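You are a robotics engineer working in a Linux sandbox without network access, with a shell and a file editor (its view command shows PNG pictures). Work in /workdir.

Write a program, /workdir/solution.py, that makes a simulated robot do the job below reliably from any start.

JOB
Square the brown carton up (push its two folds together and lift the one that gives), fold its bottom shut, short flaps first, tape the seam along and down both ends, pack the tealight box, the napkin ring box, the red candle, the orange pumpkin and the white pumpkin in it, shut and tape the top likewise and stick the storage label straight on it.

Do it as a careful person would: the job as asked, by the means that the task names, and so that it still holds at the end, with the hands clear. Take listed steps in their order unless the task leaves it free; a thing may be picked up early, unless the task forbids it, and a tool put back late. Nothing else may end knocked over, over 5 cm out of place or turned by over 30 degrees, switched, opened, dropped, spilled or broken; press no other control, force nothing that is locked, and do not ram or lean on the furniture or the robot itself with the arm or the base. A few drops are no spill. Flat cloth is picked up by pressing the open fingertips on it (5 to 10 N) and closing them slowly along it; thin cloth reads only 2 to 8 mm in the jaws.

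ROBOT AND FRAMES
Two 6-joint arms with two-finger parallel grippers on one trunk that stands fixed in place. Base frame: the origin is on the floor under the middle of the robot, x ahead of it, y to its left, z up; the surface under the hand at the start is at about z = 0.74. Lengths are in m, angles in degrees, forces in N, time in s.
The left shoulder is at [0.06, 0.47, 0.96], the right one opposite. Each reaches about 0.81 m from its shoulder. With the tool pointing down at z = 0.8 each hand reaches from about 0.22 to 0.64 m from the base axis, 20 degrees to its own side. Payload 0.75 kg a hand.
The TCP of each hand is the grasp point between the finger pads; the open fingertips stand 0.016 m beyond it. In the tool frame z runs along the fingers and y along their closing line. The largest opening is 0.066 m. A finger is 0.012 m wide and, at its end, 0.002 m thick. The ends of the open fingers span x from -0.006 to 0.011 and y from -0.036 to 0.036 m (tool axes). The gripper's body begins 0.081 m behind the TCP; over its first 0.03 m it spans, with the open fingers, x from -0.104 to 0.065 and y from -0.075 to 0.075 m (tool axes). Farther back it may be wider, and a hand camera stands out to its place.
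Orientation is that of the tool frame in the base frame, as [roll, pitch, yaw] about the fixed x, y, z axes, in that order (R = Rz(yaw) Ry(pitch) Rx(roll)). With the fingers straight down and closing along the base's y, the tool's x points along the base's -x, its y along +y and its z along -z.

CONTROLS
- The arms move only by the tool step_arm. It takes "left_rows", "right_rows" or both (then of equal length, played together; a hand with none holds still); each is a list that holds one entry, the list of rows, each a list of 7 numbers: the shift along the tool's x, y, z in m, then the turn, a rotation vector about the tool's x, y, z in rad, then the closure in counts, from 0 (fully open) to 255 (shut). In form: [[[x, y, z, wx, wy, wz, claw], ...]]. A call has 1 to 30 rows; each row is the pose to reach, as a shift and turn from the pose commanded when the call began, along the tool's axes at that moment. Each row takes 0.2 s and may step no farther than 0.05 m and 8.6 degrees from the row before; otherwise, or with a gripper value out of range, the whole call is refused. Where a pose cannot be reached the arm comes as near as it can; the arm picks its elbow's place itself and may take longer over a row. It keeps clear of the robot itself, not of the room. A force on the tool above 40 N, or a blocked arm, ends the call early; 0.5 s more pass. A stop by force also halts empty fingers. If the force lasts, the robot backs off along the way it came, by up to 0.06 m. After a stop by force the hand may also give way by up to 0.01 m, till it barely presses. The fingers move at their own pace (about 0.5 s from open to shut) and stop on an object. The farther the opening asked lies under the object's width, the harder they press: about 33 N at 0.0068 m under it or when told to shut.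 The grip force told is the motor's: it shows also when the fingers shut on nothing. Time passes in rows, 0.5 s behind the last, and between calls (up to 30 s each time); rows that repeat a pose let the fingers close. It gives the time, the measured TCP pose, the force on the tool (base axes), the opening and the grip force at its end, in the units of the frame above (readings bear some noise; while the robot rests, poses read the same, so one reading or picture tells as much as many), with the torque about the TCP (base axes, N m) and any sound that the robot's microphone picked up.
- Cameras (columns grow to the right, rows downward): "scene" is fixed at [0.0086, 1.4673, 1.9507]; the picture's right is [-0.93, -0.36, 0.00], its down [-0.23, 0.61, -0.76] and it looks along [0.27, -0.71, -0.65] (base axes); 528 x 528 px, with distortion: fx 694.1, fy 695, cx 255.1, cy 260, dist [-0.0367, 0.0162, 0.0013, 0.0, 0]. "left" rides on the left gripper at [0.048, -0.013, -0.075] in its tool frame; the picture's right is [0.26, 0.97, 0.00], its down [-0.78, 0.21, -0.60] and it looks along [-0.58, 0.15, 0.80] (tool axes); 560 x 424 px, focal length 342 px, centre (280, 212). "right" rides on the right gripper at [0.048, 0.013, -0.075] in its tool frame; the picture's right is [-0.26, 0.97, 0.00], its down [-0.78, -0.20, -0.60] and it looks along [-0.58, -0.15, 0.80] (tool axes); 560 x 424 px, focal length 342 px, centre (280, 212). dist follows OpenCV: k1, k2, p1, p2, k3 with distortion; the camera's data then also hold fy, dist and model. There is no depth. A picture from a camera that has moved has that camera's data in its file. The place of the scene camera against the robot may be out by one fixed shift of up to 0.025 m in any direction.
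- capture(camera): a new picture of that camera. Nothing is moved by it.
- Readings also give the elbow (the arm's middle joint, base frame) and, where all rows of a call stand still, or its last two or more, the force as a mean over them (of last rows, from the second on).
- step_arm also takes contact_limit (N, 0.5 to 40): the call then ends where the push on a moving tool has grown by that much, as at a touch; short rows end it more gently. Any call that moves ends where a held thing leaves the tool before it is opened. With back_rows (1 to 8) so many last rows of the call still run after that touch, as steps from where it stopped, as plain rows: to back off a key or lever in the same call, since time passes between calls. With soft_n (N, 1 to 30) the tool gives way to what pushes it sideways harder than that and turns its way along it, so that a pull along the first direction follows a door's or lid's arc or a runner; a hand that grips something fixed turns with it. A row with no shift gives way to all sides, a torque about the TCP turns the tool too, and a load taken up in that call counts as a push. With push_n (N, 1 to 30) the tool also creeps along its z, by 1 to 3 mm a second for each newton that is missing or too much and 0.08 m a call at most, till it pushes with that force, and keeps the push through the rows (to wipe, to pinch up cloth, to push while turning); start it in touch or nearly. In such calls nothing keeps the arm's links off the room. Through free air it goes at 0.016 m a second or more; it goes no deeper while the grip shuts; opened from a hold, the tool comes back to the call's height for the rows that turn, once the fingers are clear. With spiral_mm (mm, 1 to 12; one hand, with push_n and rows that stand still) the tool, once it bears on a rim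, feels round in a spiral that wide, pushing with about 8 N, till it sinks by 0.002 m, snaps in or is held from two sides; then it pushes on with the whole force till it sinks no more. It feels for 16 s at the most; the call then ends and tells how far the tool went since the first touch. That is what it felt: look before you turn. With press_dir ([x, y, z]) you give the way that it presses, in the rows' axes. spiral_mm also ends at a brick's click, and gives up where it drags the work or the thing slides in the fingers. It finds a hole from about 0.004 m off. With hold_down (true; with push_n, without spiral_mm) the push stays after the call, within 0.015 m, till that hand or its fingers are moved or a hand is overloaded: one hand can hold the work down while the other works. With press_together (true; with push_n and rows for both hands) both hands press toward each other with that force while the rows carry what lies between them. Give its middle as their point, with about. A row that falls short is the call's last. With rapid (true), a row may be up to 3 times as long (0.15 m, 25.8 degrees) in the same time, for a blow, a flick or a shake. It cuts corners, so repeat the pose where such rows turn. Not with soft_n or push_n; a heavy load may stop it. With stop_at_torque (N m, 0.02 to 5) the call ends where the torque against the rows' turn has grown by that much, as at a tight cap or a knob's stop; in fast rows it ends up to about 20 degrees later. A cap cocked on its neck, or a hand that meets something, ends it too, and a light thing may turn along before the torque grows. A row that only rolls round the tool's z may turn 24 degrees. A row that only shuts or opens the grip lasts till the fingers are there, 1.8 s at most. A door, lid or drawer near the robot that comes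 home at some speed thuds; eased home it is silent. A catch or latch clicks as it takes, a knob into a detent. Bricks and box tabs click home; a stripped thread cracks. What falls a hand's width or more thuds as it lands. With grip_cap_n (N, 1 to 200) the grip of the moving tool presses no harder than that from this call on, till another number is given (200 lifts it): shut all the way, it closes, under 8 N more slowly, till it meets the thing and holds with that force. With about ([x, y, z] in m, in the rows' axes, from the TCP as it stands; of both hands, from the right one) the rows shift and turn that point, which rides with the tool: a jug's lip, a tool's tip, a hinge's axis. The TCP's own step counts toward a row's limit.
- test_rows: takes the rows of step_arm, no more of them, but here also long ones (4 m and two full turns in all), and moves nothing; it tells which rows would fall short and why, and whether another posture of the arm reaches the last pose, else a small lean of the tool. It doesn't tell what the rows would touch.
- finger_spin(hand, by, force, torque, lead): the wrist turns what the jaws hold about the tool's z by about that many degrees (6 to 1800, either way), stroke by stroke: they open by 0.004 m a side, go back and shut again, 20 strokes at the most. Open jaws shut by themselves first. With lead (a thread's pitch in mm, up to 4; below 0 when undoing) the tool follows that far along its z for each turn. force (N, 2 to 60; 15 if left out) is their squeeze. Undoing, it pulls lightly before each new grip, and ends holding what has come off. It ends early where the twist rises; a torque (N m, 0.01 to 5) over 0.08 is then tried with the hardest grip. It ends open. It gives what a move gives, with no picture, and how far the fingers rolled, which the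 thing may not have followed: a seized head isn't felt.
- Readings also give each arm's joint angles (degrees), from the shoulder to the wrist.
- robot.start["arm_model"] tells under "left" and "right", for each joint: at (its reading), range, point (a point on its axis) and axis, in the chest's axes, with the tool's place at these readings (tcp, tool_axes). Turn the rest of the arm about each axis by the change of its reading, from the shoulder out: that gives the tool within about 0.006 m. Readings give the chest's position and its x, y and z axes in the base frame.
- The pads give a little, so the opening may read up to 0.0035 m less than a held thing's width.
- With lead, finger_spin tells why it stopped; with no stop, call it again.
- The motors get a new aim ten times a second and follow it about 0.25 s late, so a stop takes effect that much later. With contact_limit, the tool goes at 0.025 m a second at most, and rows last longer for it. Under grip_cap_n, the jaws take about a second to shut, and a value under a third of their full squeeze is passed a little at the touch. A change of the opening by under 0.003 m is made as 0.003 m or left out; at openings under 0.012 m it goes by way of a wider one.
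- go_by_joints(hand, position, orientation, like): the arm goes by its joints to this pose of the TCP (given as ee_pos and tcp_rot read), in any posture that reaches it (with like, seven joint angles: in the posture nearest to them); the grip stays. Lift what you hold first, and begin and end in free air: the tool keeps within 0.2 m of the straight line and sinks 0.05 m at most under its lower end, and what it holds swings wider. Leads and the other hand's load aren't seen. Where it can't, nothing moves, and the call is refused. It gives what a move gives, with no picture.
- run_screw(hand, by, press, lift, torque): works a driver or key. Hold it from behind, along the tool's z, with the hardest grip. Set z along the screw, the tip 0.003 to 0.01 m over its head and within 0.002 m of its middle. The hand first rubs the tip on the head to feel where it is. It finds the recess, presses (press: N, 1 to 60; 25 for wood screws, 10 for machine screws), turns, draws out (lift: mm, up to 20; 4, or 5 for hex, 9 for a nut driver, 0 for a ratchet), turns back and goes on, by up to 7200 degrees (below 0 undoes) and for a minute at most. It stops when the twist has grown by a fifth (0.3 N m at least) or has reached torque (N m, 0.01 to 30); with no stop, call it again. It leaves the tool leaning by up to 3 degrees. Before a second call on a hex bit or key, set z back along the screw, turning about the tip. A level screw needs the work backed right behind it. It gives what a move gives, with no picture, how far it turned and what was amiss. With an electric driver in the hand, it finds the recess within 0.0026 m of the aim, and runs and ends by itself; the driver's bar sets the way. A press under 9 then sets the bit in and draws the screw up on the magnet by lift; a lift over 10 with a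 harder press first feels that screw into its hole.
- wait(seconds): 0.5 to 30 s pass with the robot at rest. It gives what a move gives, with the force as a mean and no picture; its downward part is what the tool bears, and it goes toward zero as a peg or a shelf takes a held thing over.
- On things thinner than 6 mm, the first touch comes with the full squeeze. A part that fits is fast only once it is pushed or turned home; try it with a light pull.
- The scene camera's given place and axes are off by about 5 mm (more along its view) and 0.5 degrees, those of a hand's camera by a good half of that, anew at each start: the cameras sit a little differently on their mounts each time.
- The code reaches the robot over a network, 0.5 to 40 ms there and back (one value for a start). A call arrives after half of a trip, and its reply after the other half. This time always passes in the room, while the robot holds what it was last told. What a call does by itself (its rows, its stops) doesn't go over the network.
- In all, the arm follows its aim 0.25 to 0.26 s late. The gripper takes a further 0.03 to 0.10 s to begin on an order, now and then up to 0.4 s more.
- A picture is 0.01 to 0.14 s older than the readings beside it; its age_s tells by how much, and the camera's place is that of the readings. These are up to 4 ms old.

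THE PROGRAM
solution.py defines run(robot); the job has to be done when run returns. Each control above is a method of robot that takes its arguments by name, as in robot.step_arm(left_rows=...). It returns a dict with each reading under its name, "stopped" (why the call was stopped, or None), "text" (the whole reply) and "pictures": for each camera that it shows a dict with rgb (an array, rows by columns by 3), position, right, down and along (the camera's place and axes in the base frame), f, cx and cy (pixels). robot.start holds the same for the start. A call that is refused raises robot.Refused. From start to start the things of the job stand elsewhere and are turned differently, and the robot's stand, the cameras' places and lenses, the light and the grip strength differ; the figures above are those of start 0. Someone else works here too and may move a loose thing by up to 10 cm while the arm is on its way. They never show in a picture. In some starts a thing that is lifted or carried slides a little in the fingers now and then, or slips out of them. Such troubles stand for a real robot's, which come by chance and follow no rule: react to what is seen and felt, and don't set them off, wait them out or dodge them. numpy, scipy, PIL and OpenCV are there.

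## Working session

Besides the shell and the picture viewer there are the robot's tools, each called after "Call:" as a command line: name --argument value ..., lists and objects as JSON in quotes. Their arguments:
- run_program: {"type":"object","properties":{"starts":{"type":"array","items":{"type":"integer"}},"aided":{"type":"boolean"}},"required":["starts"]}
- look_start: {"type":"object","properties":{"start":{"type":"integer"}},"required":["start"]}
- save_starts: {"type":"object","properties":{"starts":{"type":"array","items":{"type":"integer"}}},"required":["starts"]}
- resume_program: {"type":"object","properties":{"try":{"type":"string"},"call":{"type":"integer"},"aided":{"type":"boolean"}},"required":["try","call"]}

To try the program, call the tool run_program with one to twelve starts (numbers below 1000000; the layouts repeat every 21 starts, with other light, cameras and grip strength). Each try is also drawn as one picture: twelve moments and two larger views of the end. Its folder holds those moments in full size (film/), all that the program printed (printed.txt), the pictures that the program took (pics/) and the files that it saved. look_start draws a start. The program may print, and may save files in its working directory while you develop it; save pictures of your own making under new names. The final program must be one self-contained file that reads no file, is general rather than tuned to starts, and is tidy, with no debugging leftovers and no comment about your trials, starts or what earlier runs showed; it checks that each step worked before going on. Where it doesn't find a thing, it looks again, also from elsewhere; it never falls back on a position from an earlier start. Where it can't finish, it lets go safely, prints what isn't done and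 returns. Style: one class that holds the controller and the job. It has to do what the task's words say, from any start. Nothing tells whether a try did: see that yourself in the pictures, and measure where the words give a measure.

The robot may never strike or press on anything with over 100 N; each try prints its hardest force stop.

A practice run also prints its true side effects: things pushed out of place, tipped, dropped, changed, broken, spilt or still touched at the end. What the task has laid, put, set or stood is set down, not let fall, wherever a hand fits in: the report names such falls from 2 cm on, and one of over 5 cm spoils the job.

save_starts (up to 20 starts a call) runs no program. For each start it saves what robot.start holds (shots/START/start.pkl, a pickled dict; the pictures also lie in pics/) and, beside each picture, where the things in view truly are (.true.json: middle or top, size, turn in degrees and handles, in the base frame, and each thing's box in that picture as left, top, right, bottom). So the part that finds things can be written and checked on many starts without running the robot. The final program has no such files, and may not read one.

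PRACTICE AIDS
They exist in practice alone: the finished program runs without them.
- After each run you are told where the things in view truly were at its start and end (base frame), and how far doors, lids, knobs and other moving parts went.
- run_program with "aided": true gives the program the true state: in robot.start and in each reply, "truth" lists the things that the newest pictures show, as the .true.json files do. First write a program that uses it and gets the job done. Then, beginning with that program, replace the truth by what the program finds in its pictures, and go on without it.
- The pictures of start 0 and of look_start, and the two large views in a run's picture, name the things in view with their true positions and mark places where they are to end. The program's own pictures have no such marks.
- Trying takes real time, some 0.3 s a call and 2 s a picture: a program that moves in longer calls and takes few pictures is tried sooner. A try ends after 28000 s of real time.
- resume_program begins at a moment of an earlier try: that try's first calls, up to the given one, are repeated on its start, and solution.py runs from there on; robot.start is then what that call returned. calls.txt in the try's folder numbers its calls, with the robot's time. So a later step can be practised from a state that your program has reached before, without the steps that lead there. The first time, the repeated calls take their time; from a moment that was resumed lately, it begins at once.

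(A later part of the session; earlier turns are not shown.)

```bash
cd /workdir && cat src/00_head.py
```

```text
"""Erect, tape, pack, close and label a carton with two arms."""
import itertools
from types import SimpleNamespace

import cv2
import numpy as np
from scipy import ndimage, optimize
from scipy.spatial.transform import Rotation

HANDS = ("left", "right")
SIDE = {"left": -1.0, "right": 1.0}
OTHER = {"left": "right", "right": "left"}
TABLE = 0.74
X, Y, Z = np.eye(3)

# The arms: links, joint ranges and how their soft servos trail a command.
SHOULDER = {"left": np.array([0.06, 0.47, 0.96]), "right": np.array([0.06, -0.47, 0.96])}
UPPER_ARM = np.array([0.0595, 0.0, 0.3])
FOREARM = 0.3
WRIST_TO_TCP = 0.1997
TIP = 0.016
JOINT_RANGE = np.radians([[-175, 175], [-104, 70], [2, 178], [-175, 175], [-105, 126], [-175, 175]])
STIFFNESS = np.array([43.0, 265.0, 227.0, 78.0, 37.0, 10.4])
SAG_PER_NM = np.radians([0.0, 0.149, 0.156, 0.65, 0.3, 2.8])
FRICTION = np.radians([0.1, 0.116, 0.42, 0.12, 0.19, 0.2])
FRICTION_PER_NM = np.radians([0.0, 0.093, 0.0, 0.0, 0.0, 0.0])
MOST_LAG = 0.047
ROW_TIME = 0.2
OPEN, SHUT = 0, 255

# The hand behind its fingers, as blocks in the tool frame: rail, two cameras and wrist.
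HAND_BLOCKS = [((-0.02, -0.077, -0.095), (0.02, 0.077, -0.07)), ((0.02, -0.03, -0.1), (0.065, 0.03, -0.07)),
               ((-0.115, -0.03, -0.135), (-0.02, 0.03, -0.088)), ((-0.04, -0.04, -0.23), (0.04, 0.04, -0.095))]

# The carton: from its middle to the long and short walls and to their creases; its flaps and card.
HALF = (0.087, 0.122)
CREASE = (0.056, 0.052)
FLAP = 0.0855
CARD = 0.004

# The folds of the flat carton, from the middle of its lower long wall, and the spots of the hands that bear on them.
FOLD = {"left": 0.12, "right": -0.29}
FOLD_TIP = {"left": np.array([-0.005, 0.0, TIP]), "right": np.array([0.002, -0.012, TIP])}
FOLD_JAWS = {"left": 0.066, "right": 0.024}
FINGER_BACK = np.array([0.002, 0.015, TIP - 0.03])

# The farthest places, about the standing carton's foot, to which the work takes the wrists.
FAR_WRISTS = [("left", (0, 0.03, 0.3)), ("right", (0, -0.35, 0.2)), ("right", (-0.21, 0.17, 0.38))]

# Shares of a model's edges that are found in the pictures when it fits well, and at the least.
GOOD_FIT, FAIR_FIT = 0.4, 0.35

# Joint angles (degrees) at which a hand rests, and from which it looks over the table.
REST = (10, -15, 105, 0, 90, 10)
SURVEY = [(20, 5, 95, 0, 95, 20), (0, 15, 100, 65, 75, 20), (25, 30, 50, 50, 70, 105), (45, 10, 65, 10, 85, 140),
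          (45, 10, 90, -25, 115, -35), (30, 25, 60, -35, 100, -55), (50, 15, 80, -55, 55, -100),
          (35, -10, 120, -50, 75, -80), (35, -15, 105, 5, 105, -10)]


class Unfinished(Exception):
    """A step of the job could not be done."""


def closure(width):
    """The gripper's counts for an opening."""
    return 255 * (1 - width / 0.066)


def unit(v):
    v = np.asarray(v, float)
    return v / np.linalg.norm(v, axis=-1, keepdims=True)


def turn(axis, degrees):
    """Rotation matrix about an axis."""
    return cv2.Rodrigues(np.asarray(axis, float) * np.radians(degrees))[0]


def pose(position=(0, 0, 0), rotation=None):
    out = np.eye(4)
    out[:3, 3] = position
    if rotation is not None:
        out[:3, :3] = rotation
    return out


def inverse(frame):
    return pose(-frame[:3, :3].T @ frame[:3, 3], frame[:3, :3].T)


def apply(frame, points):
    return np.asarray(points, float) @ frame[:3, :3].T + frame[:3, 3]


def rotvec(rotation):
    return Rotation.from_matrix(rotation).as_rotvec()


def blend(a, b, share):
    """The pose a share of the way from a to b."""
    swing = cv2.Rodrigues(rotvec(a[:3, :3].T @ b[:3, :3]) * share)[0]
    return pose(a[:3, 3] + share * (b[:3, 3] - a[:3, 3]), a[:3, :3] @ swing)


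def gap(a, b):
    """Distance (m) and angle (degrees) between two poses."""
    return (np.linalg.norm(a[:3, 3] - b[:3, 3]),
            np.degrees(np.linalg.norm(rotvec(a[:3, :3].T @ b[:3, :3]))))


def aim(along, jaws):
    """Tool rotation with the fingers along one direction and closing as nearly as can be along another."""
    z = unit(along)
    x = unit(np.cross(jaws, z))
    return np.column_stack([x, np.cross(z, x), z])


def at_tip(point, rotation, tip=TIP * Z):
    """Tool pose that puts the middle between the fingertips, or another spot of the tool, at a point."""
    return pose(np.asarray(point, float) - rotation @ tip, rotation)


def arm_chain(hand, q):
    """Points and axes of the six joints, and the tool's pose."""
    s, deg = SIDE[hand], np.degrees(q)
    r1 = turn(Z, s * deg[0])
    r2 = r1 @ turn(Y, deg[1])
    r3 = r2 @ turn(Y, deg[2])
    r4 = r3 @ turn(Z, s * deg[3])
    r5 = r4 @ turn(Y, deg[4])
    shoulder = SHOULDER[hand]
    elbow = shoulder + r2 @ UPPER_ARM
    wrist = elbow + FOREARM * r3[:, 2]
    points = np.array([shoulder, shoulder, elbow, wrist, wrist, wrist])
    axes = np.array([s * Z, r1[:, 1], r1[:, 1], s * r3[:, 2], r4[:, 1], s * r5[:, 2]])
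    return points, axes, pose(wrist + WRIST_TO_TCP * r5[:, 2], r5 @ turn(Z, s * deg[5]))


def arm_postures(hand, tool):
    """The two sets of joint angles that give a tool pose, and how far inside its reach the wrist is."""
    s = SIDE[hand]
    w = tool[:3, 3] - WRIST_TO_TCP * tool[:3, 2] - SHOULDER[hand]
    upper, crook = np.linalg.norm(UPPER_ARM), np.arctan2(UPPER_ARM[0], UPPER_ARM[2])
    bend = np.arccos(np.clip((w @ w - upper ** 2 - FOREARM ** 2) / (2 * upper * FOREARM), -1, 1))
    q1 = np.arctan2(w[1], w[0])
    q2 = (np.arctan2(np.hypot(w[0], w[1]), w[2]) - crook
          - np.arctan2(FOREARM * np.sin(bend), upper + FOREARM * np.cos(bend)))
    q3 = bend + crook
    rest = (turn(Z, np.degrees(q1)) @ turn(Y, np.degrees(q2 + q3))).T @ tool[:3, :3]
    postures = []
    for flip in (1, -1):
        q4 = np.arctan2(flip * rest[1, 2], flip * rest[0, 2])
        q5 = flip * np.arccos(np.clip(rest[2, 2], -1, 1))
        roll = (turn(Z, np.degrees(q4)) @ turn(Y, np.degrees(q5))).T @ rest
        postures.append(np.array([s * q1, q2, q3, s * q4, q5, s * np.arctan2(roll[1, 0], roll[0, 0])]))
    return postures, upper + FOREARM - np.linalg.norm(w)


def nearest_posture(hand, tool, near):
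    postures, spare = arm_postures(hand, tool)
    return min(postures, key=lambda q: np.abs(q - near).sum()), spare


def in_range(q, margin=0.0):
    return bool((q > JOINT_RANGE[:, 0] + margin).all() and (q < JOINT_RANGE[:, 1] - margin).all())


def stages(route, pace):
    """Postures in even steps along a route of postures, without its first."""
    steps = []
    for start, end in zip(route, route[1:]):
        change = np.abs(end - start)
        count = max(change.sum() / 0.33, change @ [0.6, 0.6, 0.4, 0.15, 0.2, 0.0] / 0.08) / pace
        steps += list(np.linspace(start, end, int(count) + 2)[1:])
    return steps


def levers(hand, q, point):
    """How a point of the tool moves with each joint."""
    points, axes, tool = arm_chain(hand, q)
    return np.cross(axes, apply(tool, point) - points)


def weight_torques(hand, q, load=None):
    """Torque of the links' weight, and of a load (mass, place in the tool frame), at each joint."""
    points, axes, tool = arm_chain(hand, q)
    masses = [(0.79, points[1] + 0.69 * (points[2] - points[1]), 2),
              (0.73, points[2] + 0.625 * (points[3] - points[2]), 3),
              (0.75, apply(tool, [-0.008, 0.0, -0.105]), 6)]
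    if load is not None:
        masses.append((load[0], apply(tool, load[1]), 6))
    torques = np.zeros(6)
    for mass, place, joints in masses:
        lever = place - points[:joints]
        torques[:joints] += 9.81 * mass * (axes[:joints, 1] * lever[:, 0] - axes[:joints, 0] * lever[:, 1])
    return torques


def camera_mount(hand):
    """Nominal pose of a hand's camera in its tool frame."""
    s = SIDE[hand]
    return pose([0.048, 0.0136 * s, -0.0748], aim([-0.5768, -0.1525 * s, 0.8025], [-0.7757, -0.2057 * s, -0.5966]))


def small_motion(shift, swing):
    return pose(shift, cv2.Rodrigues(np.asarray(swing, float))[0])


def robust_step(misses, x, width):
    """One step of a fit of values x, each expected within about one of zero, that discounts misses beyond a width."""
    miss = misses(x)
    slope = np.column_stack([(misses(x + 1e-3 * e) - miss) / 1e-3 for e in np.eye(len(x))])
    weight = 0.5 / (1 + (miss / width) ** 2) ** 2 / width ** 2
    doubt = np.linalg.inv(slope.T @ (slope * weight[:, None]) + np.eye(len(x)))
    return x - doubt @ (slope.T @ (weight * miss) + x), doubt


def project(view, points):
    """Pixels at which points show in a view, and their depths."""
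    local = apply(inverse(view.frame), points)
    depth = local[..., 2]
    flat = local[..., :2] / np.maximum(depth, 1e-3)[..., None]
    return flat * view.f + view.centre, depth


def sight(view, pixels):
    """Unit rays through pixels, in the camera's axes."""
    flat = (np.asarray(pixels, float) - view.centre) / view.f
    return unit(np.concatenate([flat, np.ones_like(flat[..., :1])], axis=-1))


def on_level(view, pixels, height):
    """Where the rays through pixels meet a level plane."""
    rays = sight(view, pixels) @ view.frame[:3, :3].T
    return view.frame[:3, 3] + rays * ((height - view.frame[2, 3]) / rays[..., 2:])
```

```bash
cd /workdir && ls src; cat src/10_ctrl.py
```

```text
00_head.py
10_ctrl.py
15_plan.py
20_calib.py
30_see.py
40_carton.py
90_job.py
def block_points(low, high, step=0.008):
    """Points all over the faces of an upright block."""
    grid = np.stack(np.meshgrid(*[np.linspace(a, b, int(np.ceil((b - a) / step)) + 1) for a, b in zip(low, high)]), -1)
    grid = grid.reshape(-1, 3)
    return grid[(np.isclose(grid, low) | np.isclose(grid, high)).any(1)]


def block(frame, low, high):
    """A solid: the frame at its middle and its half sizes."""
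    low, high = np.asarray(low, float), np.asarray(high, float)
    return frame @ pose((low + high) / 2), (high - low) / 2


def clearance(points, solids, enough=0.05):
    """Least distance from points to solids, up to what is enough; below zero where a point lies inside one.

    A solid with only two half sizes is an upright cylinder.
    """
    least = enough
    low, high = points.min(0), points.max(0)
    for frame, half in solids:
        if np.linalg.norm(np.clip(frame[:3, 3], low, high) - frame[:3, 3]) > np.linalg.norm(half) + max(least, 0):
            continue
        local = (points - frame[:3, 3]) @ frame[:3, :3]
        if len(half) == 2:
            local = np.column_stack([np.hypot(local[:, 0], local[:, 1]), local[:, 2]])
        beyond = np.abs(local) - half
        beyond = beyond[(beyond < least).all(1)]
        if len(beyond):
            least = min(least, (np.linalg.norm(np.maximum(beyond, 0), axis=1) + np.minimum(beyond.max(1), 0)).min())
    return least


def finger_points(width):
    """Points on the two tapering fingers, in the tool frame."""
    back, across, outer, side = np.reshape(np.meshgrid(np.arange(0, 0.088, 0.007), (-1, 0, 1), (0, 1), (-1, 1)), (4, -1))
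    wide, thick = np.interp(back, [0, 0.056], [0.006, 0.027]), np.interp(back, [0, 0.056], [0.003, 0.025])
    return np.column_stack([0.002 + across * wide, side * (width / 2 + outer * thick), TIP - back])


HAND_POINTS = np.vstack([block_points(low, high, 0.016) for low, high in HAND_BLOCKS])


def carton_at(frame, skew=0.0, upper=(0, 0, 0, 0), lower=(0, 0, 0, 0)):
    """A state of the carton: y runs along its seam, z toward its upper flaps, and sides count from +x round z."""
    return SimpleNamespace(frame=frame, skew=skew, upper=np.array(upper, float), lower=np.array(lower, float))


def lying_carton(floor, opening):
    """The carton lying on a long wall, whose middle is floor, and opened by so many degrees."""
    middle = CARD * Z + turn(X, 90 - opening) @ Z * (HALF[0] - CARD / 2)
    return carton_at(floor @ pose(middle, turn(Y, -90)), opening - 90)


def wall_frame(carton, side):
    """Frame in the middle of a wall, with x out of it."""
    inner = turn(Z, 90 * side + carton.skew * (1 - side % 2)) @ X * (HALF[side % 2] - CARD / 2)
    return carton.frame @ pose(inner, turn(Z, 90 * side + carton.skew * (side % 2))) @ pose(X * CARD / 2)


def flap_frame(carton, side, angle, end=1):
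    """Frame on a flap's crease, with z along the flap and x out of its outer face."""
    return wall_frame(carton, side) @ pose(rotation=turn(X, 90 - 90 * end)) @ pose(CREASE[side % 2] * Z, turn(Y, -angle))


def carton_solids(carton):
    """The four walls, four upper and four lower flaps."""
    sizes = [np.array([CARD / 2, HALF[1 - side % 2] - CARD / 2, CREASE[side % 2]]) for side in range(4)]
    solids = [(wall_frame(carton, side), size) for side, size in enumerate(sizes)]
    for end, angles in ((1, carton.upper), (-1, carton.lower)):
        solids += [(flap_frame(carton, side, angle, end) @ pose(Z * FLAP / 2), np.array([CARD / 2, sizes[side][1] - 0.002, FLAP / 2]))
                   for side, angle in enumerate(angles)]
    return solids


def hidden(eye, points, solids):
    """Which points are hidden from an eye by solids."""
    out = np.zeros(len(points), bool)
    for frame, half in solids:
        start, way = apply(inverse(frame), eye), (points - eye) @ frame[:3, :3] + 1e-12
        shares = np.sort([(half - 0.0003 - start) / way, (0.0003 - half - start) / way], axis=0)
        out |= np.maximum(shares[0].max(1), 0) < np.minimum(shares[1].min(1), 1)
    return out


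def along_lines(vertices, lines, step):
    """Spots at even steps along lines between vertices: the line of each, and its share of the way."""
    counts = np.round(np.linalg.norm(vertices[lines[:, 0]] - vertices[lines[:, 1]], axis=1) / step).astype(int)
    return np.repeat(lines, counts, axis=0), np.concatenate([(np.arange(count) + 0.5) / count for count in counts])[:, None]


def corners(low, high):
    return np.array(list(itertools.product(*zip(low, high))))


def lathe(profile, middle=(0, 0)):
    """Points on a round body, given by radii and heights."""
    return np.array([(middle[0] + radius * np.cos(a), middle[1] + radius * np.sin(a), height)
                     for radius, height in profile for a in np.arange(24) * np.pi / 12])


BLOCK_EDGES = np.array([(k, k | bit) for k in range(8) for bit in (1, 2, 4) if not k & bit])

# Colours against the table's, in logs: red over green, blue over green, and green from darkest to lightest.
COLOURS = {"wood": [(0.02, -0.04, -1.2, 0.4), (-0.07, 0.1, -1.2, 0.5), (0.1, -0.13, -1.2, -0.1), (0.18, -0.13, -1.5, -0.4),
                    (-0.15, 0.17, 0.0, 0.5), (-0.12, 0.27, 0.1, 0.6)],
           "other": [(0.2, 0.2, -1.0, 0.1), (-0.28, 0.43, -3.0, -0.4), (-0.05, 0.28, -3.0, -1.0)],
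           "green": [(-0.95, 0.08, -0.6, 0.3), (-0.7, 0.15, -1.2, 0.5), (-0.5, 0.0, -1.8, -0.3)],
           "blue": [(-0.62, 0.86, -1.2, 0.3), (-0.48, 0.7, -0.5, 0.5), (-0.36, 0.7, -1.8, -0.7)],
           "red": [(0.95, 0.25, -2.0, -0.3), (0.7, 0.15, -2.0, -0.9), (0.5, 0.39, -1.5, 0.0)],
           "orange": [(0.45, -0.55, -1.3, 0.4), (0.16, -0.52, -0.8, 0.4), (0.3, -0.27, -0.4, 0.6), (0.18, 0.0, 0.1, 0.7)],
           "white": [(-0.31, 0.42, -0.1, 2.0), (-0.24, 0.34, 0.55, 2.0)]}

# The loose things, each as convex parts with their colours, and how high its frame lies above the table.
GUN, LABEL = "tape gun", "label"
PUMPKIN = lathe([(0.016, -0.019), (0.0245, -0.011), (0.027, 0.0), (0.0245, 0.011), (0.016, 0.019)])
SHAPES = {"tealight box": [(("green",), corners((-0.041, -0.021, -0.018), (0.041, 0.021, 0.018)))],
          "napkin ring box": [(("blue",), corners((-0.045, -0.0225, -0.02), (0.045, 0.0225, 0.02)))],
          "red candle": [(("red",), lathe([(0.024, -0.019), (0.024, 0.019)]))],
          "orange pumpkin": [(("orange",), PUMPKIN)],
          "white pumpkin": [(("white",), PUMPKIN)],
          LABEL: [(("white",), corners((-0.057, -0.038, 0), (0.057, 0.038, 0)))],
          GUN: [(("red",), corners((-0.047, -0.0105, -0.014), (0.081, 0.0105, 0.014))),
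                (("red",), lathe([(0.037, 0.024)], (0.137, 0.027))),
                (("red", "orange"), lathe([(0.0535, -0.024), (0.0535, 0.024)], (0.137, 0.027)))]}
REST_HEIGHT = {"tealight box": 0.018, "napkin ring box": 0.02, "red candle": 0.019, "orange pumpkin": 0.019,
               "white pumpkin": 0.019, LABEL: 0.075, GUN: 0.029}
ITEMS = ("tealight box", "napkin ring box", "red candle", "orange pumpkin", "white pumpkin")
SEARCH = 50
ROUND = ("red candle", "orange pumpkin", "white pumpkin")
ROLLER, ROLLER_RADIUS = np.array([0.243, -0.032, 0.0]), 0.012


def thing_solids(name, frame):
    """Solids round a loose thing."""
    solids = []
    for _, points in SHAPES[name]:
        middle, half = block(frame, points.min(0), points.max(0))
        solids.append((middle, half if len(points) == 8 else half[1:]))
    if name == GUN:
        solids[1] = block(frame, [0.17, -0.03, -0.028], [0.225, 0.02, 0.025])
        solids.append((frame @ pose([0.236, -0.026, 0]), np.array([0.021, 0.028])))
    return solids


class CartonPacker:
    """Drives the two arms through the job."""

    def __init__(self, robot):
        self.robot = robot
        self.dice = np.random.default_rng(0)
        self.things = {}
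        self.fixtures = [block(np.eye(4), [-0.3, -0.62, 0], [0.15, 0.62, 0.85])]
        self.heard = ""
        self.carton = None
        self.table_edge = 0.2
        self.arms = {}
        for hand in HANDS:
            q = np.radians(np.delete(robot.start[f"{hand}_joint angles"], 2))
            self.arms[hand] = SimpleNamespace(
                read=q, goal=q, asked=q, sent=None, lean=np.zeros(6), trim=np.zeros(6), claw=OPEN, load=None,
                push=np.zeros(3), point=TIP * Z, holds=None, grip=None, wood=None,
                offsets=np.zeros(6), base=np.eye(4), mount=camera_mount(hand), width=0.066, force=np.zeros(3))
        self.note(robot.start)

    # ---------------------------------------------------------------- the controller

    def note(self, reply):
        """Take over the readings of a reply."""
        self.reply = reply
        self.heard += " ".join(line for line in reply["text"].splitlines() if line.startswith("heard"))
        for hand, arm in self.arms.items():
            rotation = Rotation.from_euler("xyz", reply[f"{hand}_tcp_rot"], degrees=True).as_matrix()
            told = np.radians(np.delete(reply[f"{hand}_joint angles"], 2))
            fine = nearest_posture(hand, pose(reply[f"{hand}_ee_pos"], rotation), told)[0]
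            arm.read = fine if np.abs(fine - told).max() < 0.004 else told
            arm.width = reply[f"{hand}_width"]
            arm.force = np.array(reply[f"{hand}_force"])
        return reply

    def tool_at(self, hand, q):
        """True pose of the tool at these joint readings."""
        arm = self.arms[hand]
        return arm.base @ arm_chain(hand, q + arm.offsets)[2]

    def tool(self, hand):
        return self.tool_at(hand, self.arms[hand].read)

    def goal(self, hand):
        return self.tool_at(hand, self.arms[hand].goal)

    def postures(self, hand, tool, margin=0.03):
        """Joint readings at which the tool truly has a pose."""
        arm = self.arms[hand]
        postures, spare = arm_postures(hand, inverse(arm.base) @ tool)
        return [q - arm.offsets for q in postures if spare > margin / 5 and in_range(q - arm.offsets, margin)]

    def posture(self, hand, tool, near, margin=0.01):
        """Joint readings, close to given ones, at which the tool has a pose.

        Where the wrist is nearly straight the tool may lean a little aside, so that the forearm need not spin round.
        """
        arm = self.arms[hand]
        wanted = inverse(arm.base) @ tool
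        q, spare = nearest_posture(hand, wanted, near + arm.offsets)
        play = np.arcsin(min(1, np.interp(abs(q[4]), [0.2, 0.42], [0.15, 0]) / (abs(q[4]) + 1e-6)))
        if play:
            q += np.clip((near + arm.offsets - q)[3], -play, play) * np.array([0, 0, 0, 1, 0, -1])
            for _ in range(4):
                _, axes, now = arm_chain(hand, q)
                miss = np.r_[apply(wanted, arm.point) - apply(now, arm.point), 0.01 * rotvec(wanted[:3, :3] @ now[:3, :3].T)]
                slopes = np.hstack([levers(hand, q, arm.point), 0.01 * axes]).T * [1, 1, 1, 0, 1, 1]
                q += np.linalg.lstsq(slopes, miss, rcond=None)[0]
        if spare < margin / 5 or not in_range(q - arm.offsets, margin):
            raise Unfinished(f"the {hand} hand cannot reach {np.round(tool[:3, 3], 3)}")
        return q - arm.offsets

    def command(self, hand, q):
        """The pose to ask for so that the soft joints, with their sag and friction, arrive at q."""
        arm = self.arms[hand]
        arm.lean = np.clip(arm.lean + (q - arm.goal) / np.radians(0.08), -1, 1)
        arm.goal = q
        torques = weight_torques(hand, q, arm.load)
        lead = (FRICTION + FRICTION_PER_NM * np.abs(torques)) * arm.lean - SAG_PER_NM * torques
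        strain = levers(hand, q, arm.point) @ arm.push / STIFFNESS
        lead += strain / max(1, np.linalg.norm(strain @ levers(hand, q, TIP * Z)) / MOST_LAG)
        arm.asked = q + lead + arm.trim
        return arm_chain(hand, arm.asked)[2]

    def jump(self, hand, q):
        """Go to a posture by an absolute command, which also pins down what the robot was last told."""
        arm = self.arms[hand]
        arm.trim = np.zeros(6)
        asked = self.command(hand, q)
        self.note(self.robot.go_by_joints(
            hand=hand, position=asked[:3, 3].tolist(), like=np.degrees(np.insert(q, 2, 0)).tolist(),
            orientation=Rotation.from_matrix(asked[:3, :3]).as_euler("xyz", degrees=True).tolist()))
        arm.sent = asked

    def play(self, tracks, pushes=None, **options):
        """Run joint tracks (hand -> postures, one a row) together.

        pushes gives the forces that hands are to exert by the last row, and from then on.
        """
        count = max(len(track) for track in tracks.values())
        ramps = {hand: np.linspace(self.arms[hand].push, (pushes or {}).get(hand, self.arms[hand].push), count + 1)
                 for hand in tracks}
        for first in range(0, count, 30):
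            rows = {}
            for hand, track in tracks.items():
                arm = self.arms[hand]
                origin = inverse(arm.sent)
                rows[f"{hand}_rows"] = [[]]
                for k in range(first, min(first + 30, count)):
                    arm.push = ramps[hand][k + 1]
                    arm.sent = self.command(hand, track[min(k, len(track) - 1)])
                    step = origin @ arm.sent
                    rows[f"{hand}_rows"][0].append([*step[:3, 3].tolist(), *rotvec(step[:3, :3]).tolist(), arm.claw])
            reply = self.note(self.robot.step_arm(**rows, rapid=True, **options))
            if reply["stopped"]:
                for hand in tracks:
                    arm = self.arms[hand]
                    arm.goal, arm.lean, arm.push = arm.read, np.zeros(6), np.zeros(3)
                    arm.asked, arm.sent = arm.read, arm_chain(hand, arm.read)[2]
                raise Unfinished(f"a move was stopped: {reply['stopped']}")

    def track(self, paths, speed, spin):
        """Joint tracks that lead the tools along straight lines through their poses, in step with each other."""
        last = {hand: self.goal(hand) for hand in paths}
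        tracks = {hand: [self.arms[hand].goal] for hand in paths}
        for k in range(max(len(path) for path in paths.values())):
            ends = {hand: path[min(k, len(path) - 1)] for hand, path in paths.items()}
            time = ROW_TIME
            for hand, end in ends.items():
                distance, angle = gap(last[hand], end)
                swing = np.degrees(np.abs(self.posture(hand, end, tracks[hand][-1]) - tracks[hand][-1]).max())
                time = max(time, distance / speed, angle / spin, swing / 80)
            rows = int(np.ceil(time / ROW_TIME - 1e-6))
            for hand, end in ends.items():
                for row in range(1, rows + 1):
                    q = self.posture(hand, blend(last[hand], end, row / rows), tracks[hand][-1])
                    if np.abs(q - tracks[hand][-1]).max() > 1.0:
                        raise Unfinished(f"the {hand} wrist cannot follow the way to {np.round(end[:3, 3], 3)}")
                    tracks[hand].append(q)
            last = ends
        return {hand: track[1:] for hand, track in tracks.items()}

    def move(self, speed=0.15, spin=50, exact=False, pushes=None, **paths):
        """Move hands through true tool poses, as in move(left=pose, right=[pose, pose])."""
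        paths = {hand: [path] if isinstance(path, np.ndarray) else list(path) for hand, path in paths.items()}
        self.play(self.track(paths, speed, spin), pushes)
        if exact:
            self.settle(*paths)

    def swing(self, **routes):
        """Move hands through free air by turning their joints evenly from posture to posture."""
        tracks = {}
        for hand, route in routes.items():
            arm = self.arms[hand]
            arm.trim, arm.push = np.zeros(6), np.zeros(3)
            tracks[hand] = stages([arm.goal, *route], 0.5 if arm.holds else 1.0)
        self.play(tracks)

    def settle(self, *hands, tolerance=0.0015):
        """In free air, trim the command till the tools are where they are meant to be."""
        for _ in range(3):
            off = [hand for hand in hands if gap(self.tool(hand), self.goal(hand))[0] > tolerance]
            if not off:
                return
            for hand in off:
                arm = self.arms[hand]
                error = arm.goal - arm.read
                arm.trim = arm.trim + np.clip(error, -0.03, 0.03) * np.where(error * arm.lean > 0, 0.9, 0.3)
                arm.lean = np.clip(arm.lean + error / np.radians(0.15), -1, 1)
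            self.play({hand: [self.arms[hand].goal] for hand in off})

    def claw(self, rows=3, cap=None, **closures):
        """Set grippers, as in claw(left=SHUT)."""
        for hand, closure in closures.items():
            self.arms[hand].claw = float(closure)
        options = {} if cap is None else {"grip_cap_n": cap}
        self.play({hand: [self.arms[hand].goal] * rows for hand in closures}, **options)

    def press(self, rows=3, **forces):
        """Change the forces that hands exert where they are, as in press(left=-5 * Z)."""
        self.play({hand: [self.arms[hand].goal] * rows for hand in forces}, forces)

    def feel(self, way, most, *hands):
        """Move hands along a way in small steps, till each is held back by what it touches."""
        for _ in range(int(most / 0.003)):
            self.move(**{hand: self.shifted(hand, 0.003 * way) for hand in hands})
            hands = [hand for hand in hands if (self.goal(hand) - self.tool(hand))[:3, 3] @ way < 0.0035]
            if not hands:
                return
        raise Unfinished(f"the {hands[0]} hand touches nothing")

    def felt(self, hand):
        """Force on a hand's working point, from how far its joints are pushed off their command."""
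        arm = self.arms[hand]
        torques = weight_torques(hand, arm.read, arm.load)
        doubt = FRICTION + FRICTION_PER_NM * np.abs(torques)
        off = (arm.read - arm.asked - SAG_PER_NM * torques) / doubt
        give = levers(hand, arm.read, arm.point) / (STIFFNESS * doubt)[:, None]
        return np.linalg.solve(give.T @ give + np.eye(3) / 15 ** 2, give.T @ off)

    def arm_solids(self, hand, q=None):
        """Blocks round an arm, its hand and what it holds."""
        arm = self.arms[hand]
        joints, _, tool = arm_chain(hand, (arm.read if q is None else q) + arm.offsets)
        links = [block(pose(a, aim(b - a, np.cross(Z, joints[3] - joints[0]))), [-0.035, -0.035, -0.03], [0.035, 0.035, 0.32])
                 for a, b in (joints[1:3], joints[2:4])]
        fingers = [block(tool, [0.002 - wide, -arm.width / 2 - wide, TIP - far], [0.002 + wide, arm.width / 2 + wide, TIP - near])
                   for near, far, wide in ((0, 0.02, 0.01), (0.02, 0.04, 0.018), (0.04, 0.086, 0.026))]
        return links + fingers + [block(tool, *ends) for ends in HAND_BLOCKS] + (
            thing_solids(arm.holds, tool @ arm.grip) if arm.holds else [])

    def shifted(self, hand, shift):
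        return pose(shift) @ self.goal(hand)

    def pause(self, seconds):
        self.note(self.robot.wait(seconds=seconds))

    def tip(self, hand):
        """Where a hand's working point is."""
        return apply(self.tool(hand), self.arms[hand].point)
```

```bash
cd /workdir && cat src/15_plan.py src/90_job.py; cat src/40_carton.py
```

```text
    # ---------------------------------------------------------------- planning moves

    def room(self, *without):
        """Solids of the furniture, the loose things and the carton, but for those named."""
        solids = [] if "table" in without else [block(np.eye(4), [0, -1, 0], [1.2, 1, TABLE])]
        solids += self.fixtures
        for name, frame in self.things.items():
            if name not in without:
                solids += thing_solids(name, frame)
        return solids + ([] if "carton" in without or not self.carton else carton_solids(self.carton))

    def margin(self, hand, q, solids, width=0.066, laden=True):
        """How far an arm, its hand and what it holds keep from solids in a posture."""
        arm = self.arms[hand]
        joints, tool = arm_chain(hand, q + arm.offsets)[0], self.tool_at(hand, q)
        points = [apply(tool, HAND_POINTS), apply(tool, finger_points(width))]
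        if arm.holds and laden:
            points += [apply(frame, block_points(-half[[0, -2, -1]], half[[0, -2, -1]], 0.025))
                       for frame, half in thing_solids(arm.holds, tool @ arm.grip)]
        return min(clearance(np.vstack(points), solids), clearance(np.linspace(joints[2], joints[3], 12), solids, 0.09) - 0.04)

    def route(self, hand, target):
        """Postures by way of which an arm gets to a target posture clear of everything."""
        start = self.arms[hand].goal
        behind = block(pose([0.69, 0.1, TABLE], turn(Y, 38)), [0, -0.45, 0.12], [0.2, 0.45, 0.45])
        groups = [self.room(), self.arm_solids(OTHER[hand]), [behind]]
        needs = [min(0.03, self.margin(hand, start, solids), self.margin(hand, target, solids)) - 0.004 for solids in groups]
        for tried in range(400):
            pulls = self.dice.uniform(0, min(1.0, 0.15 + tried / 30), (2, 1)) * [self.dice.uniform(), 1, 1, 0, 0, 0]
            ends = np.array([start, target])
            vias = ends + pulls * (np.radians([5, -25, 80, 0, 0, 0]) - ends) + self.dice.normal(0, min(0.6, tried / 100), (2, 6))
            route = [*vias, target] if tried else [target]
            steps = stages([start, *route], 0.4)
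            if all(in_range(q, 0.01) and q[2] > 0.25 for q in route) and all(
                    self.margin(hand, q, solids) > need for q in self.dice.permutation(steps) for solids, need in zip(groups, needs)):
                return route
        raise Unfinished(f"the {hand} arm finds no free way")

    def travel(self, hand, q):
        self.swing(**{hand: self.route(hand, q)})

    def follow(self, hand, q, path):
        """Postures along a path of poses, beginning with q at the first; None if the arm cannot follow."""
        chain = [q]
        for start, end in zip(path, path[1:]):
            distance, angle = gap(start, end)
            steps = int(max(distance / 0.03, angle / 10)) + 1
            for step in range(1, steps + 1):
                try:
                    chain.append(self.posture(hand, blend(start, end, step / steps), chain[-1], 0.03))
                except Unfinished:
                    return None
                if np.abs(chain[-1] - chain[-2]).max() > 0.9:
                    return None
        return chain

    def best(self, hand, path_of, options, solids, width=0.066, enough=0.015):
        """The option whose path a hand can follow with most room, the earlier ones being preferred.

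        Gives the option, the posture to begin in and the room; None if there is no path to follow.
        """
        best, top = None, -np.inf
        for rank, option in enumerate(options):
            liking = -0.005 * rank / len(options)
            if top > enough + liking - 1e-4:
                break
            path = path_of(*option)
            if not all(self.postures(hand, tool) for tool in path):
                continue
            for q in self.postures(hand, path[0]):
                chain = self.follow(hand, q, path)
                if chain:
                    room = min(self.margin(hand, step, solids, width, False) for step in chain)
                    merit = min(room, enough) + liking - 1e-6 * np.abs(q - self.arms[hand].goal).sum()
                    if merit > top:
                        best, top = SimpleNamespace(option=option, path=path, posture=q, room=room), merit
        return best

    def plan(self, hand, path_of, options=((),), solids=(), width=0.066):
        """Like best, where the job cannot go on without a path."""
        found = self.best(hand, path_of, options, solids, width)
        if found is None or found.room < -0.012:
            raise Unfinished(f"the {hand} hand has no {'room' if found else 'reach'} for its {path_of.__name__}")
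        self.say("plan", hand, path_of.__name__, found.option, round(found.room * 1e3))
        return found

    def begin(self, hand, path_of, options=((),), solids=(), width=0.066):
        """Plan a path and bring the hand to its beginning."""
        found = self.plan(hand, path_of, options, solids, width)
        self.travel(hand, found.posture)
        return found

    def rest(self, *hands):
        for hand in hands:
            self.travel(hand, np.radians(REST))

    def aim_camera(self, hand, target, bearing=0, slope=55, distance=0.35):
        """Bring a hand's camera to face a target, from a bearing beside the way to its shoulder."""
        arm = self.arms[hand]
        home = unit((SHOULDER[hand] - target) * [1, 1, 0])
        solids = self.room() + self.arm_solids(OTHER[hand])
        choices = []
        for aside, lower, farther, roll in itertools.product((0, -20, 20, -40, 40), (0, -12, 12), (0, 0.06), range(0, 360, 45)):
            way = turn(Z, bearing + aside) @ turn(np.cross(home, Z), slope - lower) @ home
            tool = pose(target + (distance + farther) * way, aim(-way, home) @ turn(Z, roll)) @ inverse(arm.mount)
            choices += [(np.abs(q - arm.goal).sum() + abs(aside) / 8 + abs(lower) / 6 + 30 * farther, q)
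                        for q in self.postures(hand, tool, 0.1)]
        for _, q in sorted(choices, key=lambda choice: choice[0]):
            if self.margin(hand, q, solids) > 0.035:
                return self.travel(hand, q)
        raise Unfinished(f"the {hand} camera cannot be brought to face {np.round(target, 2)}")

    def view_of(self, hand, target, *where):
        self.aim_camera(hand, target, *where)
        self.pause(0.5)
        return self.look(hand)

    # ---------------------------------------------------------------- the job

    def take_stock(self, views=None):
        """Calibrate the arms and find everything on the table."""
        views = views or self.survey()
        self.balance_colours(views)
        self.table_edge = self.find_table_edge(views)
        self.carton = self.fit_carton(views, lying_carton(self.spot_flat_carton(views), 2), 0.004, 1, 0, 0)[0]
        for name in (GUN, LABEL) + ITEMS:
            self.things[name] = self.fit_thing(name, views, self.spot(name, views)[0])[0]
        self.fixtures.append(block(self.things[LABEL], [-0.034, -0.061, -0.075], [0.086, 0.061, 0]))

    # ---------------------------------------------------------------- the carton

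    def see_carton(self, hands=HANDS, **doubts):
        """Look at the carton from two sides and bring its state up to date."""
        middle = self.carton.frame[:3, 3]
        for bearings in ((-35, 25), (25, -25)):
            views = [self.view_of(hand, middle + 0.02 * Z, bearing, 50, 0.37) for hand, bearing in zip(hands, bearings)]
            carton, quality = self.fit_carton(views, self.carton, **doubts)
            if quality < GOOD_FIT:
                for dx, dy in itertools.product(np.linspace(-0.1, 0.1, 6), repeat=2):
                    moved = carton_at(pose([dx, dy, 0]) @ self.carton.frame, self.carton.skew, self.carton.upper, self.carton.lower)
                    carton, quality = max((carton, quality), self.fit_carton(views, moved, **{**doubts, "shift": 0.015, "yaw": 8}),
                                          key=lambda fit: fit[1])
            carton, quality = self.fit_carton(views, carton, **{**doubts, "shift": 0.003, "yaw": 1})
            self.report_carton(carton, quality, views)
            if quality > FAIR_FIT:
                self.carton = carton
                return views
        raise Unfinished("the carton is not as it should be")

    def floor(self):
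        """Frame on the table under the lower wall of the lying carton."""
        return self.carton.frame @ inverse(lying_carton(np.eye(4), self.carton.skew + 90).frame)

    @staticmethod
    def at_fold(floor, hand, point, lean=0):
        """Pose of a hand at a fold.

        The left bears on it with both fingertips; the right with one, while the other lies on top and sets its height.
        """
        rotation = turn(X, -24 - lean) @ aim(-Z, X) if hand == "left" else turn(X, 12 + lean) @ aim(-Z, Y)
        return floor @ at_tip(point, rotation, FOLD_TIP[hand])

    def plan_folds(self, floor):
        """Where along its folds the hands have most room to take the flat carton: that place, and their plans."""
        def reach_down(hand, along):
            return [self.at_fold(floor, hand, [along, FOLD[hand] - SIDE[hand] * 0.011, height]) for height in (0.1, 0)]

        found = []
        for along in (0, 0.02, -0.02, 0.04, -0.04):
            plans = {hand: self.best(hand, reach_down, [(hand, along * share)], self.room("table", "carton"), FOLD_JAWS[hand])
                     for hand, share in zip(HANDS, (0.4, 1))}
            if all(plans.values()):
                found.append((min(0.008, *[plan.room for plan in plans.values()]) - abs(along) / 20, plans))
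        return max(found, key=lambda entry: entry[0], default=(-1, None))

    def make_room(self):
        """Slide the flat carton a little if there is no room for the fingers beside its folds."""
        floor = self.floor()
        if self.plan_folds(floor)[0] > 0.001:
            return
        outline = block_points([-0.142, FOLD["right"], 0.01], [0.142, FOLD["left"], 0.01], 0.02)
        best = (-np.inf, None)
        for dx, dy, yaw in itertools.product((0, -0.03, 0.03), np.arange(-0.06, 0.061, 0.02), (0, -12, 12)):
            moved = floor @ pose([dx, dy - 0.085, 0], turn(Z, yaw)) @ pose([0, 0.085, 0])
            effort = (np.hypot(dx, dy) + abs(yaw) / 300) / 25
            if (0.008 - effort > best[0] and apply(moved, -0.085 * Y)[0] > self.table_edge + 0.1
                    and clearance(apply(moved, outline), self.room("table", "carton")) > 0.004):
                best = max(best, (self.plan_folds(moved)[0] - effort, moved), key=lambda entry: entry[0])
        if best[0] < self.plan_folds(floor)[0]:
            return

        def slide(hand, lean):
            spot = np.array([0, -0.085 - 0.14 * SIDE[hand], 0.012])
            jaws = unit(np.cross(apply(inverse(floor), SHOULDER[hand]) - spot, Z))
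            touch = at_tip(spot, turn(jaws, -lean) @ aim(-Z, jaws))
            return [pose(0.06 * Z) @ floor @ touch, floor @ touch, best[1] @ touch, pose(0.06 * Z) @ best[1] @ touch]

        paths = {hand: self.begin(hand, slide, [(hand, lean) for lean in (25, 40, 55)], self.room("table", "carton")).path
                 for hand in HANDS}
        for stage, force in ((1, 0), (1, 5), (2, 5), (2, 0), (3, 0)):
            self.move(0.04, pushes={hand: -force * Z for hand in HANDS}, **{hand: paths[hand][stage] for hand in HANDS})
        self.carton = lying_carton(best[1], 2)
        self.see_carton(skew=0, flaps=0)

    def square_up(self):
        """Push the folds together, lift the right one and bend the walls past square, so that they stay so."""
        self.see_carton(flaps=0)
        self.make_room()
        floor = self.floor()
        plans = self.plan_folds(floor)[1]
        if not plans:
            raise Unfinished("the carton's folds are out of reach")
        level = {hand: 0.0 for hand in HANDS}
        inward = np.clip(floor[1, 3] - 0.02, 0, 0.11)

        def place(hand, y, z, lean=0):
            return self.at_fold(floor, hand, [plans[hand].option[1], y, level[hand] + z], lean)

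        def beside(out, *heights):
            return {hand: place(hand, FOLD[hand] - SIDE[hand] * out, z) for hand, z in zip(HANDS, heights)}

        def squeeze(force):
            return {hand: SIDE[hand] * force * floor[:3, 1] for hand in HANDS}

        def bend(force, *stations):
            paths = {hand: [] for hand in HANDS}
            for opening, tilt, corner in stations:
                corner -= np.interp(opening + tilt, [42, 90], [0, inward])
                left = corner * Y + turn(X, tilt) @ [0, 0.24, 0] + Z * min(0.005, tilt / 1000 - 0.003)
                right = corner * Y - turn(X, tilt - opening) @ [0, 0.171, 0] + 0.001 * Z
                paths["left"].append(place("left", *left[1:], tilt / 3))
                paths["right"].append(place("right", *right[1:], min(opening / 6, 7) + tilt * 0.95))
            self.move(0.05, pushes=squeeze(force), **paths)
            off = np.linalg.norm(left - right) - np.linalg.norm((self.tip("left") - self.tip("right")) @ floor[:3, 1:3])
            self.st(f"bend {off * 1e3:.0f}")
            if force > 2 and abs(off) > 0.014:
                raise Unfinished("the carton's fold " + ("slips from the fingers" if off > 0 else "does not give"))

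        for hand in HANDS:
            self.arms[hand].point, self.arms[hand].claw = FOLD_TIP[hand], closure(FOLD_JAWS[hand])
            self.travel(hand, plans[hand].posture)
        self.move(0.08, exact=True, **beside(0.011, 0.017, 0.02))
        self.feel(-Z, 0.04, *HANDS)
        level = {hand: self.tip(hand)[2] - floor[2, 3] for hand in HANDS}
        self.say("level", level); self.st("felt")
        self.move(0.02, **beside(0.011, 0.002, 0.003))
        self.move(0.02, **beside(0.0, 0.002, 0.003))
        self.move(0.01, pushes=squeeze(4), **beside(0.0, -0.003, 0.003))
        self.st("pinch")
        for force, opening in ((4, 9), (8, 9), (12, 9), (12, 13), (9, 20), (6, 30), (4, 42)):
            bend(force, *[(opening, 0, -0.12)] * 2)
        bend(3, (55, 0, -0.12), (62, 10, -0.118), (70, 25, -0.11), (80, 32, -0.1))
        bend(3, (90, 40, -0.09), (105, 48, -0.07), (120, 54, -0.05), (132, 59, -0.034))
        self.pause(7)
        bend(1.5, (125, 50, -0.05), (115, 40, -0.07), (105, 25, -0.09))
        bend(0.5, (97, 10, -0.1), (88, 8, -0.1))
        self.move(0.05, pushes=squeeze(0), left=self.shifted("left", floor[:3, :3] @ [0, 0.05, 0.07]),
                  right=self.shifted("right", floor[:3, :3] @ [0, -0.08, 0.02]))
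        self.claw(1, right=OPEN)
        self.carton = lying_carton(floor @ pose((0.01 - inward) * Y), 88)
        self.see_carton(skew=8, flaps=0)
        if abs(self.carton.skew) > 25:
            raise Unfinished("the carton does not stay square")

    def work_place(self):
        """Where on the table the standing carton is clear of things and within both hands' reach."""
        outline = block_points([-0.09, -0.125, 0.03], [0.09, 0.125, 0.03], 0.02)
        solids = self.room("table", "carton")

        def cost(place):
            x, y, yaw = place
            frame = pose([x, y, TABLE], turn(Z, yaw))
            beyond = [np.linalg.norm(apply(frame, wrist) - SHOULDER[hand]) - 0.575 for hand, wrist in FAR_WRISTS]
            beyond += [1.5 * (0.045 - clearance(apply(frame, outline), solids)), max(self.table_edge + 0.125, 0.35) - x]
            return (np.maximum(beyond, 0) ** 2).sum() + 1e-6 * (yaw - 30) ** 2 + 1e-3 * ((x - 0.38) ** 2 + (y + 0.02) ** 2)

        x, y, yaw = min(itertools.product(np.arange(0.32, 0.48, 0.01), np.arange(-0.12, 0.14, 0.01), range(20, 55, 5)), key=cost)
        self.say("work place", x, y, yaw, np.sqrt(cost((x, y, yaw))))
        return pose([x, y, TABLE], turn(Z, yaw))

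    def tip_carton(self, height, angle, grips):
        """Clamp the carton by its end walls and set it down at the work place, turned about its seam to an angle.

        height is that of its middle then; grips lists the places on the walls, as x and z, to choose from.
        The fingertips meet the walls nearly end on, for only their pads grip card.
        """
        start, end = self.carton.frame, self.work_place() @ pose(height * Z, turn(Y, angle))
        lifted, over = [pose((TABLE + 0.195 - frame[2, 3]) * Z) @ frame for frame in (start, end)]
        frames = [start, lifted, blend(lifted, over, 0.5), over, pose(0.012 * Z) @ end, pose(-0.001 * Z) @ end]

        def clamp(hand, grip, lean, roll):
            wall = inverse(start) @ wall_frame(self.carton, 2 + int(SIDE[hand]))
            out = wall[:3, 0]
            jaws = turn(out, roll) @ unit(np.cross(out, start[2, :3]))
            touch = at_tip(apply(wall, [CARD / 2, SIDE[hand] * grip[0], grip[1]]), turn(jaws, lean) @ aim(-out, jaws))
            return [start @ touch @ pose(-0.025 * Z), *[frame @ touch for frame in frames], end @ touch @ pose(-0.025 * Z)]

        def choices(hand, grip):
            rolls = [roll for roll in range(-90, 91, 15)
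                     if abs(grip[1]) + 0.033 * abs((turn(Y, roll) @ start[2, :3])[0]) < CREASE[1] - 0.01]
            return hand, clamp, list(itertools.product([hand], [grip], (9, -5), rolls)), self.room("carton")

        def room(grip):
            plans = [self.best(*choices(hand, grip)) for hand in HANDS]
            return min(0.008, *[plan.room if plan else -1 for plan in plans])

        def squeeze(frame, force):
            return {hand: SIDE[hand] * force * frame[:3, 1] for hand in HANDS}

        grip, paths = max(grips, key=room), {}
        for hand in HANDS:
            self.arms[hand].point, self.arms[hand].claw = TIP * Z, OPEN
            paths[hand] = self.begin(*choices(hand, grip)).path
        self.settle(*HANDS)
        self.move(0.04, **{hand: paths[hand][1] for hand in HANDS})
        self.press(**squeeze(start, 5.5))
        for stage, frame in enumerate(frames[1:], 2):
            self.st("carry")
            if abs(np.linalg.norm(self.tip("left") - self.tip("right")) - 2 * HALF[1] - CARD) > 0.015:
                raise Unfinished("the carton is not between the hands")
            self.move(0.06, 30, pushes=squeeze(frame, 5.5), **{hand: paths[hand][stage] for hand in HANDS})
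        self.carton.frame = end
        self.press(**squeeze(end, 0))
        self.move(0.05, **{hand: paths[hand][-1] for hand in HANDS})
        self.st("down")

    def stand_up(self):
        """Stand the lying carton at the work place with its bottom up."""
        self.tip_carton(CREASE[0] + FLAP, 0, [(0.02, 0), (0.035, 0)])

    def turn_over(self):
        """Lay the carton on its side, and from there on its taped bottom."""
        self.see_carton(skew=1, flaps=0)
        self.tip_carton(HALF[0] + CARD / 2, 90, [(-0.02, 0), (-0.035, 0)])
        self.see_carton(skew=0, flaps=0)
        self.tip_carton(CREASE[0] + CARD / 2, 180, [(0.035, -0.03), (0.042, -0.035)])
        self.carton = carton_at(self.carton.frame @ pose(rotation=turn(Y, 180)), lower=(90, 90, 90, 90))

    def fold_short_flaps(self):
        """Fold both short flaps at once, well past level, so that they stay nearly shut."""
        self.see_carton(skew=6)
        square = carton_at(self.carton.frame @ pose(rotation=turn(Z, self.carton.skew / 2)))
        first = self.carton.upper[1::2].min()
        angles = [first - 12, *np.linspace(first, 133, 7)]

        def flap(hand, angle):
            return flap_frame(square, 2 + int(SIDE[hand]), angle)

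        def fold(hand, flattest):
            path = [at_tip(apply(flap(hand, angle), [np.interp(angle, [60, 110], [0.003, 0.0055]), 0, np.interp(angle, [60, 133], [0.06, 0.045])]),
                           flap(hand, 0)[:3, :3] @ turn(Y, np.interp(angle, [95 - flattest, 60, 90, 133], [flattest, 35, 30, 22])) @ aim(-Z, -Y))
                    for angle in angles]
            return [path[0] @ pose(-0.015 * Z), *path, pose(0.1 * Z) @ path[-1] @ pose(rotation=turn(Y, -15))]

        paths = {}
        for hand in HANDS:
            self.arms[hand].point, self.arms[hand].claw = TIP * Z, OPEN
            paths[hand] = self.begin(hand, fold, [(hand, 82), (hand, 76)]).path
        self.move(0.08, exact=True, **{hand: paths[hand][1] for hand in HANDS})
        for stage, angle in enumerate(angles[1:], 2):
            self.move(0.045, pushes={hand: -min((angle - first) / 9, 4) * flap(hand, angle)[:3, 0] for hand in HANDS},
                      **{hand: paths[hand][stage] for hand in HANDS})
            self.st(f"short {angle:.0f}")
        self.pause(6)
        self.move(0.08, pushes={hand: 0 * Z for hand in HANDS}, **{hand: paths[hand][-1] for hand in HANDS})
        self.carton = carton_at(square.frame, 0, (0, 78, 0, 78), self.carton.lower)
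        self.see_carton(flaps=(3, 10, 3, 10))
        if self.carton.upper[1::2].min() < 65:
            raise Unfinished("the short flaps do not stay down")

    def fold_long_flaps(self):
        """Hold the short flaps down with one hand and fold the long ones over them by pressing on their corners."""
        carton = self.carton

        def wedge(lean):
            return [carton.frame @ at_tip([x, 0, CREASE[1] + z], turn(X, lean) @ turn(Y, tilt) @ aim(-Z, Y))
                    for x, z, tilt in ((-0.03, 0.125, -35), (0.002, 0.06, -18), (0.002, 0.03, -12), (0.002, -0.017, -10))]

        def on_corner(hand, side, skew, roll, angle, above=0.0):
            end = -SIDE[hand]
            corner = apply(inverse(carton.frame) @ flap_frame(carton, side, angle), FLAP * Z) + [0, 0.118 * end, above + 0.002]
            rotation = turn(Z, skew) @ turn(X, 18 * end) @ aim(-end * Y, -roll * Z)
            return carton.frame @ at_tip(corner, rotation, FINGER_BACK * [1, roll, 1])

        def press(hand, side, *how):
            first = carton.upper[side]
            return [on_corner(hand, side, *how, angle, above) for angle, above in ((first, 0.04), (first, 0), (60, 0), (89, 0), (50, 0.04))]

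        def prepare(hand, side):
            self.arms[hand].claw = 250
            options = [(hand, side, skew, -SIDE[hand]) for skew in (0, -15, 15, -30, 30)]
            how = self.begin(hand, press, options, self.room("carton"), 0).option
            self.arms[hand].point = FINGER_BACK * [1, how[3], 1]
            return lambda angle, above=0.0: on_corner(*how, angle, above)

        def down(angle):
            return -(5 + angle / 18) * Z

        leans = [(lean,) for lean in (0, 4, -4)]
        second = "right" if self.best("right", wedge, leans, ()) else "left"
        first = OTHER[second]
        hold = self.begin(second, wedge, leans).path
        far = prepare(first, 0)
        self.move(0.08, exact=True, **{first: far(carton.upper[0], 0.008), second: hold[1:3]})
        self.move(0.04, **{second: hold[3]})
        self.st("wedge")
        for angle in (0, 15, 30, 45):
            self.move(0.03, pushes={first: down(angle)}, **{first: far(angle)})
        self.st("far 45")
        self.move(0.08, **{second: hold[2::-1]})
        self.move(0.04, pushes={first: down(89)}, **{first: [far(angle) for angle in (60, 75, 89)]})
        self.st("far 89")
        carton.upper[0] = 89
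        near = prepare(second, 2)
        self.move(0.08, exact=True, **{second: near(carton.upper[2], 0.008)})
        for angle in (0, 15, 30, 45, 60, 75, 89):
            self.move(0.04, pushes={second: down(angle), first: -min(10, (95 - angle) / 4) * Z},
                      **{second: near(angle), first: far(min(89, 145 - angle))})
            self.st("near")
        self.pause(6)
        self.move(0.08, pushes={hand: 0 * Z for hand in HANDS}, **{first: far(50, 0.04), second: [near(70), near(50, 0.04)]})
        for hand in HANDS:
            self.arms[hand].point = TIP * Z
        self.move(**{hand: self.goal(hand) @ pose(-0.05 * Z) for hand in HANDS})
        self.claw(left=OPEN, right=OPEN)
        carton.upper[:] = 50, 88, 50, 88
        self.see_carton(skew=1, flaps=(10, 2, 10, 2))
        if self.carton.upper[::2].min() < 30:
            raise Unfinished("the long flaps do not stay folded")
```

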